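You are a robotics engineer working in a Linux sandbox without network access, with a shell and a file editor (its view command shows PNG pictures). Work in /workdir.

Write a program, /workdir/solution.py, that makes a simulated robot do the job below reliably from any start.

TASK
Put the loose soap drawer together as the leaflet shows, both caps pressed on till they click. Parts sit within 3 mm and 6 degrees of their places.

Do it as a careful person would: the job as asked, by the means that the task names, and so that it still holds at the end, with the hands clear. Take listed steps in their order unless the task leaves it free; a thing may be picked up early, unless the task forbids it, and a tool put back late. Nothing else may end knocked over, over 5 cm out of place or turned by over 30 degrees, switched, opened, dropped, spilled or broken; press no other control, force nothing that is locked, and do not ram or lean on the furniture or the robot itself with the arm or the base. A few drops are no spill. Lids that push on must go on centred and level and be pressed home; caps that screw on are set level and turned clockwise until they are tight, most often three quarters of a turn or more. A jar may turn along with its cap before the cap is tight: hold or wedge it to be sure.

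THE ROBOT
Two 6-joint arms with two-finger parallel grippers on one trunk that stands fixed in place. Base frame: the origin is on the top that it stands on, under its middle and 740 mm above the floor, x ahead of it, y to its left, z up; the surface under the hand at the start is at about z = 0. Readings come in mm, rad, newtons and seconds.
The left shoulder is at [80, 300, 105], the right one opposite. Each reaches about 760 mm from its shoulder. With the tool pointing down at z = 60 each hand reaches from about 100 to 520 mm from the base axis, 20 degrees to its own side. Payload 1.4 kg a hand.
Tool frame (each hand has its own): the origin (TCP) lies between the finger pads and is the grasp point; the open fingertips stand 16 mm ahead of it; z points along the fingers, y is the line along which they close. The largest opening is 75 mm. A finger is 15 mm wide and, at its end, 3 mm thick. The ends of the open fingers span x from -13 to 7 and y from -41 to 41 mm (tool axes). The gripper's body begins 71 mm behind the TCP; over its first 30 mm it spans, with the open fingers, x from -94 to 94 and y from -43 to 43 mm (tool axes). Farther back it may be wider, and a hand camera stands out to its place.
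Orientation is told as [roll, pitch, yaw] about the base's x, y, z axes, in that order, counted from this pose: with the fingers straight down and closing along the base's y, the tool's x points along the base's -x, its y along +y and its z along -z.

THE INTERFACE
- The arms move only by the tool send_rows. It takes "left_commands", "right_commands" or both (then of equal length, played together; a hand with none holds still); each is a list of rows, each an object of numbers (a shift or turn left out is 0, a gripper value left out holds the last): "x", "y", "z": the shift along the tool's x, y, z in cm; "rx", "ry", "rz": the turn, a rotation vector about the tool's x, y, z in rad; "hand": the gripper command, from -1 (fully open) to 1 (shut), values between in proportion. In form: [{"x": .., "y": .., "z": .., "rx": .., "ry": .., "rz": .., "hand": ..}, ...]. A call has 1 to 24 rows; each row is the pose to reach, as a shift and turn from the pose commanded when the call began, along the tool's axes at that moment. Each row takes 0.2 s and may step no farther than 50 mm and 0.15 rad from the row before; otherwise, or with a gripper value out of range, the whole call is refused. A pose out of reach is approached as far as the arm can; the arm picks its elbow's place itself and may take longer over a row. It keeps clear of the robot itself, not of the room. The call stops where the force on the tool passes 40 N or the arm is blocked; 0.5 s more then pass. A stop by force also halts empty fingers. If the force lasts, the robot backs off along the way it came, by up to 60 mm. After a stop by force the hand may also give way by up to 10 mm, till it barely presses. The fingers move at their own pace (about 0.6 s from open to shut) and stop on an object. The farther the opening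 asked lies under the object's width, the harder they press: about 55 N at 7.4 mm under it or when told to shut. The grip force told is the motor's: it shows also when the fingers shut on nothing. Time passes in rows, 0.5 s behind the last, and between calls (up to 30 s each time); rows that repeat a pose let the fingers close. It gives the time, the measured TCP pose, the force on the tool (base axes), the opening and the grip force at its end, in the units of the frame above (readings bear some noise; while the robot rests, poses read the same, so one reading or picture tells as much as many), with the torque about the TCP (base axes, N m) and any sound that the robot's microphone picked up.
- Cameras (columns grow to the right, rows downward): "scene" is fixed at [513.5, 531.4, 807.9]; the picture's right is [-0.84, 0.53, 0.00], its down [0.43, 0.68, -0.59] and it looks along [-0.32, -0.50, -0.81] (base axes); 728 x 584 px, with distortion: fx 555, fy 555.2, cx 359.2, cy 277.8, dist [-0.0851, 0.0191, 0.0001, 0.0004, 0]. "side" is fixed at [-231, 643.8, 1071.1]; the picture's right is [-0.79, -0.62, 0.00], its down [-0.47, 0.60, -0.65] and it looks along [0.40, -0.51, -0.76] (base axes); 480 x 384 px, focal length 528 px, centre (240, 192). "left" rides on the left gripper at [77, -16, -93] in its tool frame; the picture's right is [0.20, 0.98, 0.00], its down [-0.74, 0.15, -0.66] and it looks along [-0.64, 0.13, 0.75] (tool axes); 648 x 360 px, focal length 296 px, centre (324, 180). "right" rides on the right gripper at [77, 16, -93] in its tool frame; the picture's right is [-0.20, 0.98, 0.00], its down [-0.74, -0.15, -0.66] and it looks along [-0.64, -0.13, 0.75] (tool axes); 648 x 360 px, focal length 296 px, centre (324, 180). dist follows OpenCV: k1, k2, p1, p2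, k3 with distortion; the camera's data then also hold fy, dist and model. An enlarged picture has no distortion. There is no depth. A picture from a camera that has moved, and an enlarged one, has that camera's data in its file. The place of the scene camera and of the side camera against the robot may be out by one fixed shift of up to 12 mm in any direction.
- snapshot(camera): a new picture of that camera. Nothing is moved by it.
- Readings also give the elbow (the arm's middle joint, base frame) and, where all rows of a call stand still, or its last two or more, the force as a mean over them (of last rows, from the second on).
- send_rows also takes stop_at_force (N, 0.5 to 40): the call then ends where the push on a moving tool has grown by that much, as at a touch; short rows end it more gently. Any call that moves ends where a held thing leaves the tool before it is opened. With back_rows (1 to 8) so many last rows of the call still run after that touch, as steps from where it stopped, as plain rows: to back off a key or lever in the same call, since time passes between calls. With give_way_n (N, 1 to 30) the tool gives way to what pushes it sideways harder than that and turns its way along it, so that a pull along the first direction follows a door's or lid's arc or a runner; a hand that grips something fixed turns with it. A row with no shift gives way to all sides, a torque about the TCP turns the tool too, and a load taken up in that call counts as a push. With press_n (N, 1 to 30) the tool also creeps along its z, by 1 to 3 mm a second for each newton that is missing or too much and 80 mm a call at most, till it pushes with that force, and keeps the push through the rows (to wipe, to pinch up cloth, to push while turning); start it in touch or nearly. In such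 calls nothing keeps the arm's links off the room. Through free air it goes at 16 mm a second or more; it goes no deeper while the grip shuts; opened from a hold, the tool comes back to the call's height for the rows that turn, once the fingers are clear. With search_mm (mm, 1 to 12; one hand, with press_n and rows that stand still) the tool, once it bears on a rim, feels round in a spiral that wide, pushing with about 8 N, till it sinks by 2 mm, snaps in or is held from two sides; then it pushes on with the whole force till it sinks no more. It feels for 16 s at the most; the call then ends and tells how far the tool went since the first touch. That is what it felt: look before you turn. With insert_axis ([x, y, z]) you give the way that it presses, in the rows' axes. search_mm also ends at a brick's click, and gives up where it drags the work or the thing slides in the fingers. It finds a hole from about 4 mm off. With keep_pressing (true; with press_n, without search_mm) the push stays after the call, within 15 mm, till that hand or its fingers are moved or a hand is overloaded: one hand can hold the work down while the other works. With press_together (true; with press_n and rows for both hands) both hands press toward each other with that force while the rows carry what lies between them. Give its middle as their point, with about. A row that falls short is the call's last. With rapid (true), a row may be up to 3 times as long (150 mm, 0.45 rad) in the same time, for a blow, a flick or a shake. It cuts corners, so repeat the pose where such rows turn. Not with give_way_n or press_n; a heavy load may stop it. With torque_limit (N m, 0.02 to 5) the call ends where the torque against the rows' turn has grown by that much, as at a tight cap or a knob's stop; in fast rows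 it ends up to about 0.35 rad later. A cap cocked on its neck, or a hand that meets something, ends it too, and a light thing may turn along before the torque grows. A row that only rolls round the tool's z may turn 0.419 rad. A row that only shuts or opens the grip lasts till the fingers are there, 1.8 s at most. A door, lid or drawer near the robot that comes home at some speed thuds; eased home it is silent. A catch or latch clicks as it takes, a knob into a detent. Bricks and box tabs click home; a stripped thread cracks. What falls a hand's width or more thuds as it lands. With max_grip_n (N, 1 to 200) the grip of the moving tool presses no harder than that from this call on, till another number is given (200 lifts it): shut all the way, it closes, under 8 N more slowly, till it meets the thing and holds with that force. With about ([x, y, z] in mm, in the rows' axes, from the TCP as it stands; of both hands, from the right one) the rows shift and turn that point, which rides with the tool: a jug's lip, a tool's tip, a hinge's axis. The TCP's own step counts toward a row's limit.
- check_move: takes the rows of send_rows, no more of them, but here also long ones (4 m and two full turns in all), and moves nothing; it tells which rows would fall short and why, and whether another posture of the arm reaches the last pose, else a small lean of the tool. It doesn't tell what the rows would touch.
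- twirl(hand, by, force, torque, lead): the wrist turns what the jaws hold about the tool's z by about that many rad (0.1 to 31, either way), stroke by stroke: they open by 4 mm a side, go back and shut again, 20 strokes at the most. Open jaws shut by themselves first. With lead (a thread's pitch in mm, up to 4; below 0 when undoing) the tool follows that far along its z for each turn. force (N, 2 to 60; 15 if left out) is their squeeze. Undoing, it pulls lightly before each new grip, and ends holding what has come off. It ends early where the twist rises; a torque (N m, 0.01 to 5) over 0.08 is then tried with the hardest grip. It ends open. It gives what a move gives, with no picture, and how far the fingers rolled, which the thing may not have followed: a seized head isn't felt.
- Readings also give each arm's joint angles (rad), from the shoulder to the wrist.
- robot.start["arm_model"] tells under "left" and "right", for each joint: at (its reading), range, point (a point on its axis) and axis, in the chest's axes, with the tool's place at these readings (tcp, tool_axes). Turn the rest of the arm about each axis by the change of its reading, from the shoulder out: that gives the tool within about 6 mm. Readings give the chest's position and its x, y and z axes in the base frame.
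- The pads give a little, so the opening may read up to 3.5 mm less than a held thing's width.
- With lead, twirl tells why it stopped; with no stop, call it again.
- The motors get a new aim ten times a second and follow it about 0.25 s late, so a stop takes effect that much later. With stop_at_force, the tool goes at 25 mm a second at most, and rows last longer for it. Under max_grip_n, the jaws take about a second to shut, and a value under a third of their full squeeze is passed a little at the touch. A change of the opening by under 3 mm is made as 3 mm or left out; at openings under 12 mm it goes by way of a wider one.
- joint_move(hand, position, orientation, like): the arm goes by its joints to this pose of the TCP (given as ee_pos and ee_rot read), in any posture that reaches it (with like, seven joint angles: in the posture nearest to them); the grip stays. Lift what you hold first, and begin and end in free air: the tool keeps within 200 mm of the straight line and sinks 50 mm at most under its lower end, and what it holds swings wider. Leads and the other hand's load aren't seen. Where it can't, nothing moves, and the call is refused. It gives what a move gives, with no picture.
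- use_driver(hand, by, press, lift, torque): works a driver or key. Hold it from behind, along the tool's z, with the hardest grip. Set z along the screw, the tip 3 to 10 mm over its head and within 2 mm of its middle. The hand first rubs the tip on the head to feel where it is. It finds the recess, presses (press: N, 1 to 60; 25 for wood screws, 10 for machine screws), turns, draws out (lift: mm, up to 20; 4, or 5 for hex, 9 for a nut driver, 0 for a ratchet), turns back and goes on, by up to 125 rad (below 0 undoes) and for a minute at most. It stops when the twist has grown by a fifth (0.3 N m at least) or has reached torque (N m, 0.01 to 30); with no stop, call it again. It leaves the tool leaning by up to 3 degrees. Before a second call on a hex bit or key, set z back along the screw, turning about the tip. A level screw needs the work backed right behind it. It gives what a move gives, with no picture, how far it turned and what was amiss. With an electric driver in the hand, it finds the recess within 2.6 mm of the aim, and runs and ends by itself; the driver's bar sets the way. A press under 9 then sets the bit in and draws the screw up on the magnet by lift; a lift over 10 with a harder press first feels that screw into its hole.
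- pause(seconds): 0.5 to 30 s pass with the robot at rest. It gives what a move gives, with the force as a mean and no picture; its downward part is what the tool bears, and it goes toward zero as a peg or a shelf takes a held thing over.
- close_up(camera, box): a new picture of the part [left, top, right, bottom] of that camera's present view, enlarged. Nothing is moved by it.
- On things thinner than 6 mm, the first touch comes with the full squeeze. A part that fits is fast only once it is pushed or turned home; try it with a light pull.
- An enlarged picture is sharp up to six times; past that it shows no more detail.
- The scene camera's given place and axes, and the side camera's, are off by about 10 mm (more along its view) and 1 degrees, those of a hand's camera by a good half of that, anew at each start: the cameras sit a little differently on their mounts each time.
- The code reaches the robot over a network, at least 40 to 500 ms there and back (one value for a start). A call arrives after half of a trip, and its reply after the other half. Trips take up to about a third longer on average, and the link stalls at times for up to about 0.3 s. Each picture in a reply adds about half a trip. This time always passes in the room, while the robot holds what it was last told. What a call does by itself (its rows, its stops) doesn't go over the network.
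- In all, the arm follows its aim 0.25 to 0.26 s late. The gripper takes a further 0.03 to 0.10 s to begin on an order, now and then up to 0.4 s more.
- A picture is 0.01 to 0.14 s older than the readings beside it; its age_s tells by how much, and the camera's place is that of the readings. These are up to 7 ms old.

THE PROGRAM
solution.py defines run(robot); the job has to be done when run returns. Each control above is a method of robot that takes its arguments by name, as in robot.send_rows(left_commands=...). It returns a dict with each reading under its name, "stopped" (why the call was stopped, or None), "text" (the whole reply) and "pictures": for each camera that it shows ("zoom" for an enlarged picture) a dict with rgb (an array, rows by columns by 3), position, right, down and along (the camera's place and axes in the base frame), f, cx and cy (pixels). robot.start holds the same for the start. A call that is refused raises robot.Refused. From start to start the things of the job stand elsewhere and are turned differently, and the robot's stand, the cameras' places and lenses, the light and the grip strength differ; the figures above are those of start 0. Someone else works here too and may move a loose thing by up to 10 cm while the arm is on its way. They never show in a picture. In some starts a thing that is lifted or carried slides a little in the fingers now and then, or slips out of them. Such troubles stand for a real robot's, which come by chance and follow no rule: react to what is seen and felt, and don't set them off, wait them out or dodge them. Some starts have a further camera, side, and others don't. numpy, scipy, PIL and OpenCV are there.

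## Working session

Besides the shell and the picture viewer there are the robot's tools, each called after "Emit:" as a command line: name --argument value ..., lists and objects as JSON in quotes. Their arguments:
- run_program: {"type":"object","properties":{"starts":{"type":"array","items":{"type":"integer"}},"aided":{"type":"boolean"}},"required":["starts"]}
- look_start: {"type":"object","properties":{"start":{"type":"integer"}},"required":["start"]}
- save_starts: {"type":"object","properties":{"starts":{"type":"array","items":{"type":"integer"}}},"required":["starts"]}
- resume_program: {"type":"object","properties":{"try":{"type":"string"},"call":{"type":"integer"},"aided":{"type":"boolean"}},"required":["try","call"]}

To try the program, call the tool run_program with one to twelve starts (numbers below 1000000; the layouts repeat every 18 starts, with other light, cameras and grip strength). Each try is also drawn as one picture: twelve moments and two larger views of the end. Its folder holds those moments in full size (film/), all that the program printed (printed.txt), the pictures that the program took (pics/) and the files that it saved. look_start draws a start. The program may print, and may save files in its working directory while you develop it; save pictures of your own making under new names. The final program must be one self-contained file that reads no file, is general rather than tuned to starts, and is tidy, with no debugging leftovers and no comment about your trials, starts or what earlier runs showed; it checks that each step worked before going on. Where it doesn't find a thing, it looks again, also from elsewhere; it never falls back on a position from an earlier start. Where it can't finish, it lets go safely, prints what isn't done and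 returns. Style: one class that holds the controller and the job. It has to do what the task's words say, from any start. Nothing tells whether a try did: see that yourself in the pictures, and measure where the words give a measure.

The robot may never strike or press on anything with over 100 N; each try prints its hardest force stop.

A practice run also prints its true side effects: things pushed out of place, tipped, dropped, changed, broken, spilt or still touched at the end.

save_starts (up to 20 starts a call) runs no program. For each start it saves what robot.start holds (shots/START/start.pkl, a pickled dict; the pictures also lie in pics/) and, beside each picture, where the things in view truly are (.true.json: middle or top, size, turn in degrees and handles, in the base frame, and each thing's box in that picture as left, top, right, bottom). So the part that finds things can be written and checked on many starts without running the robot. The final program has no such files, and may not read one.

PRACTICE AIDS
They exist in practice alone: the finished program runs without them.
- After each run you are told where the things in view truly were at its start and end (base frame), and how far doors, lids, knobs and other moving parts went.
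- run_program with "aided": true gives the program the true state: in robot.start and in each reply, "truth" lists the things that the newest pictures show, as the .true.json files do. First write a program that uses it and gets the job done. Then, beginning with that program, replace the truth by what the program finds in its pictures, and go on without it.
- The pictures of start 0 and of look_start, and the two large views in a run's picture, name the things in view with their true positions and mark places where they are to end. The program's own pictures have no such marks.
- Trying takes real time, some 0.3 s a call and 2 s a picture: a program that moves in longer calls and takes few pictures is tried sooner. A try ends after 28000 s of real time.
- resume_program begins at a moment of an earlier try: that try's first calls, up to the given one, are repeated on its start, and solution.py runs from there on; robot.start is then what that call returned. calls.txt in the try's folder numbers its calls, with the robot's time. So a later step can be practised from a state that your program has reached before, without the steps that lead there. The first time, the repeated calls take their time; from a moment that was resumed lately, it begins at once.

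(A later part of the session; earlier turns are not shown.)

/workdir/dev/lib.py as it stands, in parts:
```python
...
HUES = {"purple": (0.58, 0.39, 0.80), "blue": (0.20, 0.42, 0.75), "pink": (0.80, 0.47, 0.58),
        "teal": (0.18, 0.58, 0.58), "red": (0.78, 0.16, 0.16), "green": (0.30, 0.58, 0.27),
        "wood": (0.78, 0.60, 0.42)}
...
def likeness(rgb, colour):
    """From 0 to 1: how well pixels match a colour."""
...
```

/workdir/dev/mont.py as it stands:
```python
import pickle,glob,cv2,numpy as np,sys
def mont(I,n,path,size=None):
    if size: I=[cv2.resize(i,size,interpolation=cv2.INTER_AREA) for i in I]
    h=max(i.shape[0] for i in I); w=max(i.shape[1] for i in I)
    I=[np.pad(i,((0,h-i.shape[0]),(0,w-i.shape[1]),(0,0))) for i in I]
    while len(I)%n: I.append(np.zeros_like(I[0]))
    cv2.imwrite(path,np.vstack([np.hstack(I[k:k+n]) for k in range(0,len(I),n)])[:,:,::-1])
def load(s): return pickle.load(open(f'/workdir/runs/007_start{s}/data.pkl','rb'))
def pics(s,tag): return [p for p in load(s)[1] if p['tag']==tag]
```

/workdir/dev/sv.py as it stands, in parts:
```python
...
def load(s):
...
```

View /workdir/v/b37.png

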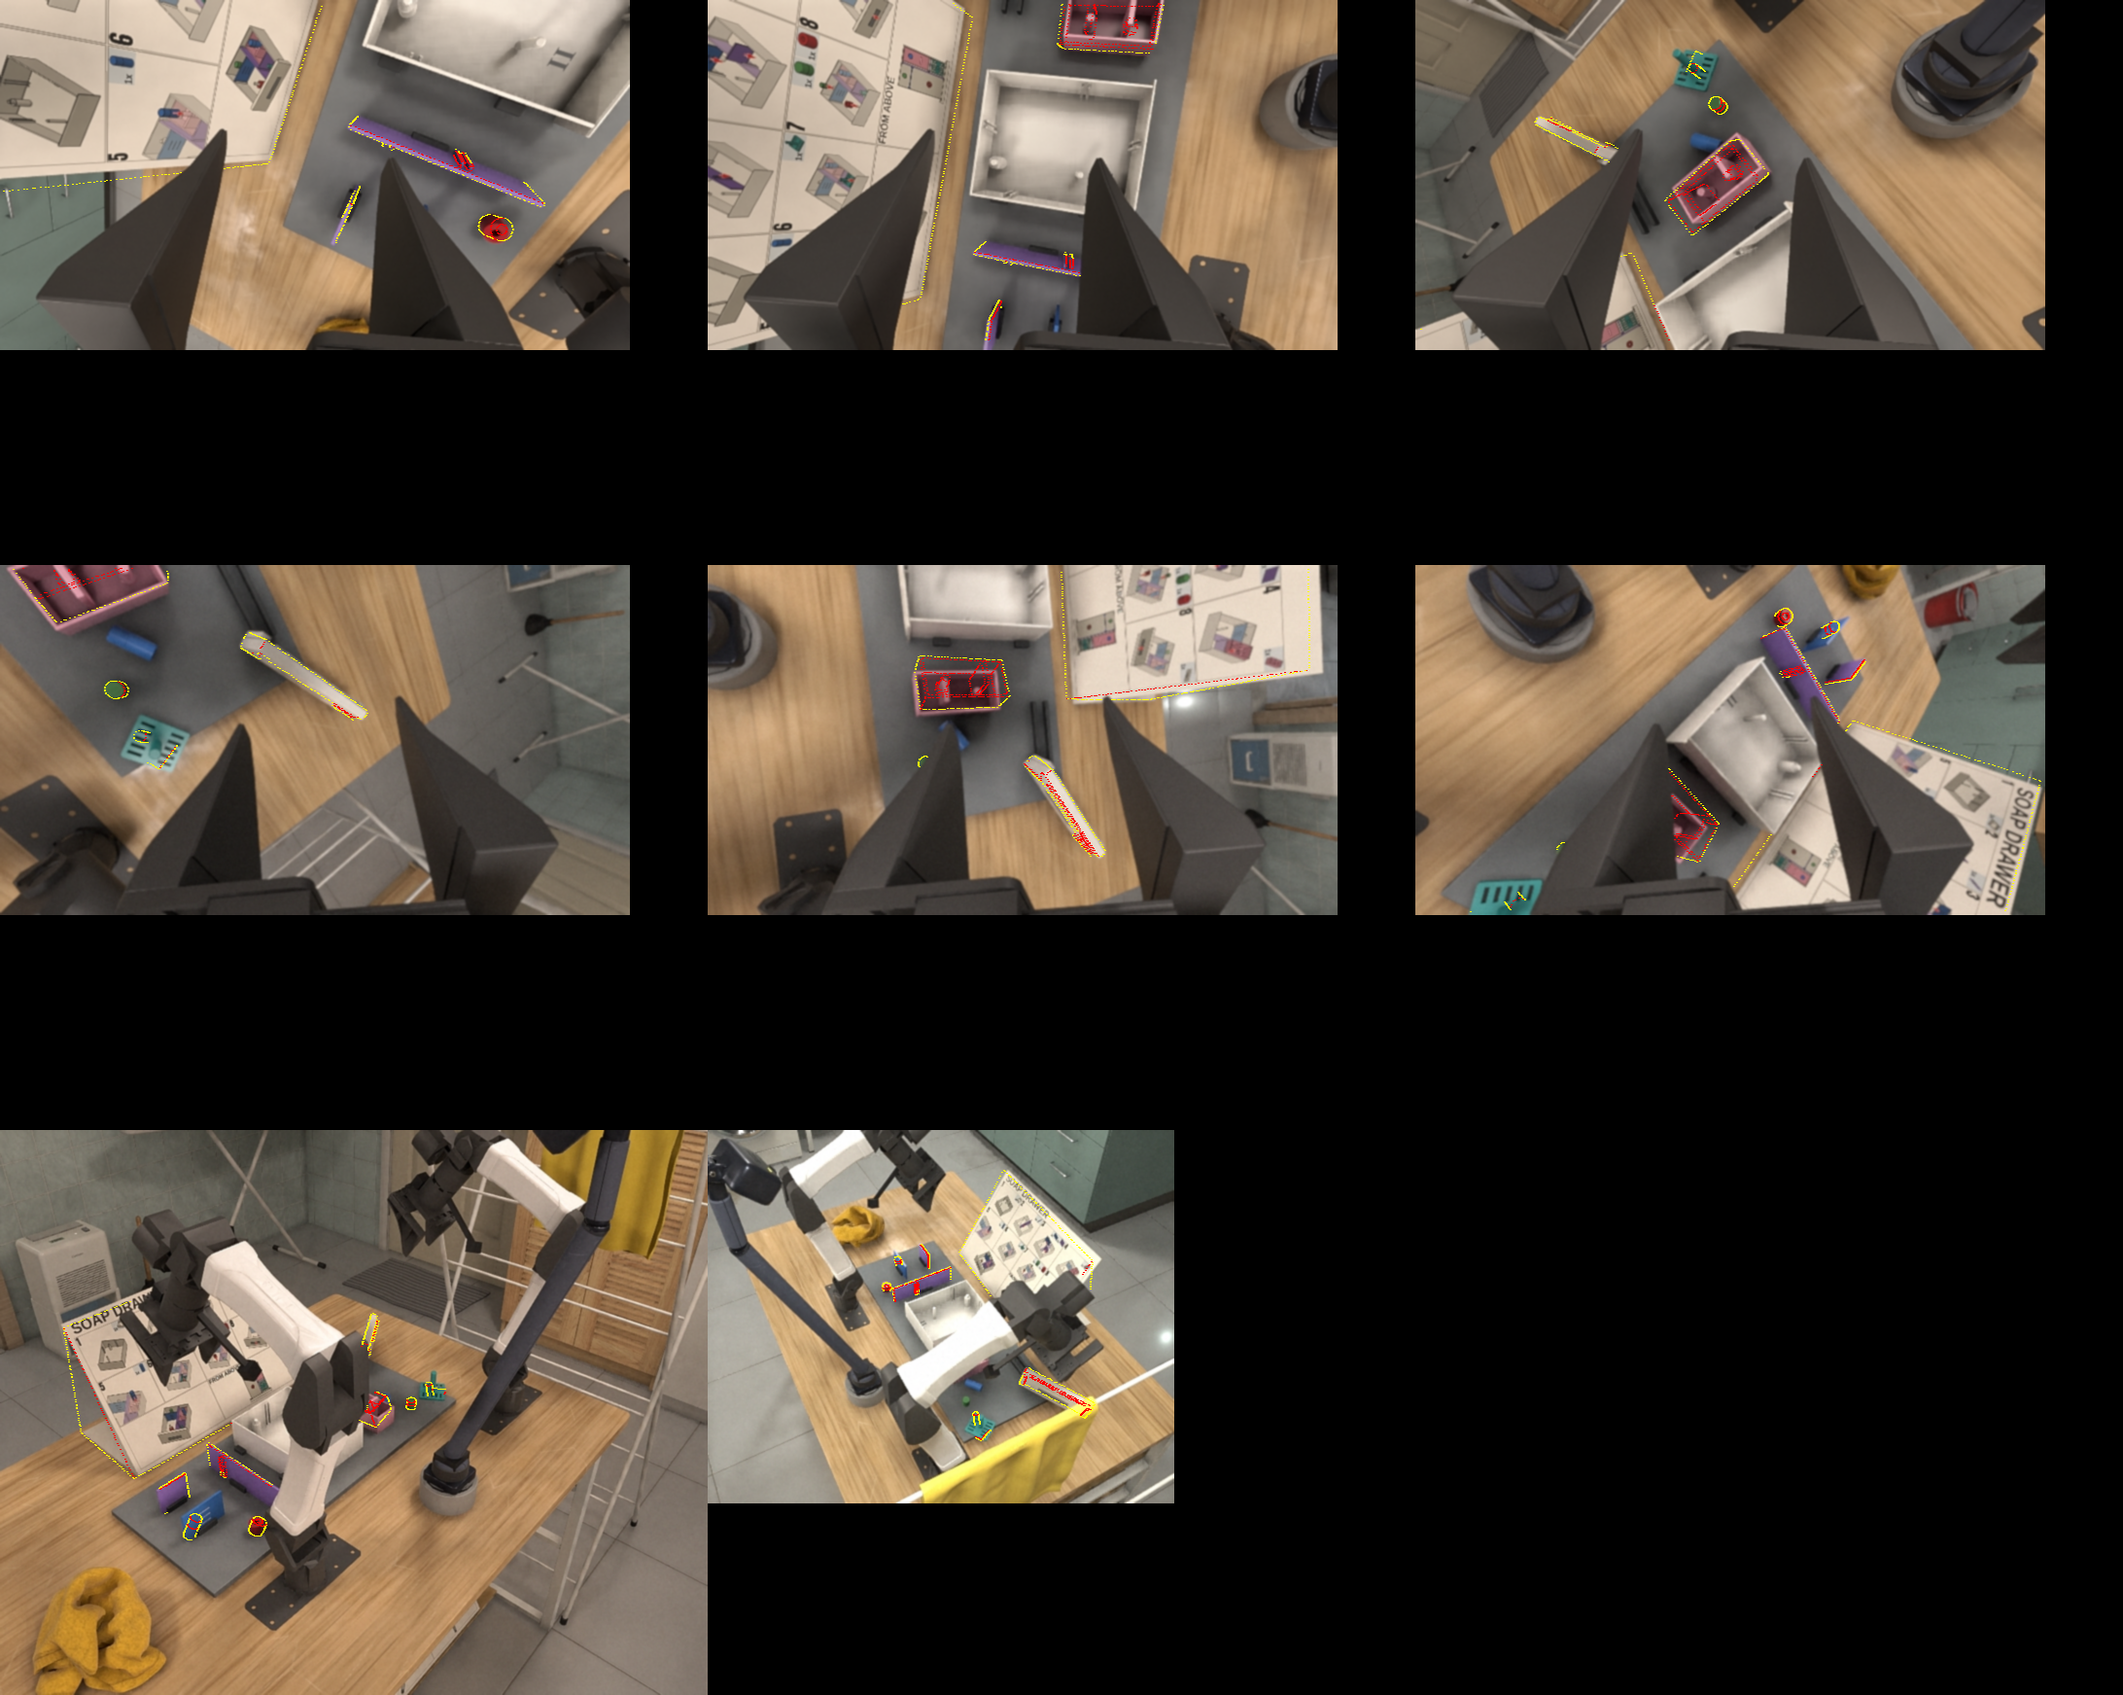

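```bash
cd /workdir/dev && cat > c1.py <<'E'
from sv import *
I=[]
for s,idx in ((37,(2,3,6)),(13,(0,4,6)),(36,(1,3,6))):
    job,views,T=load(s)
    for i in idx:
        v=views[i]; rgb=v.rgb[-360:,:648] if i>5 else v.rgb
        out=np.zeros_like(rgb)
        for c in ('purple','blue','pink','teal','red','green'):
            out+=likeness(rgb,c)[...,None]*np.array(HUES[c])*300
        I+= [np.clip(rgb,0,255).astype(np.uint8),np.clip(out,0,255).astype(np.uint8)]
mont(I,4,'../v/a.png',size=(486,270))
E
python c1.py
```

```text
(no output)
```

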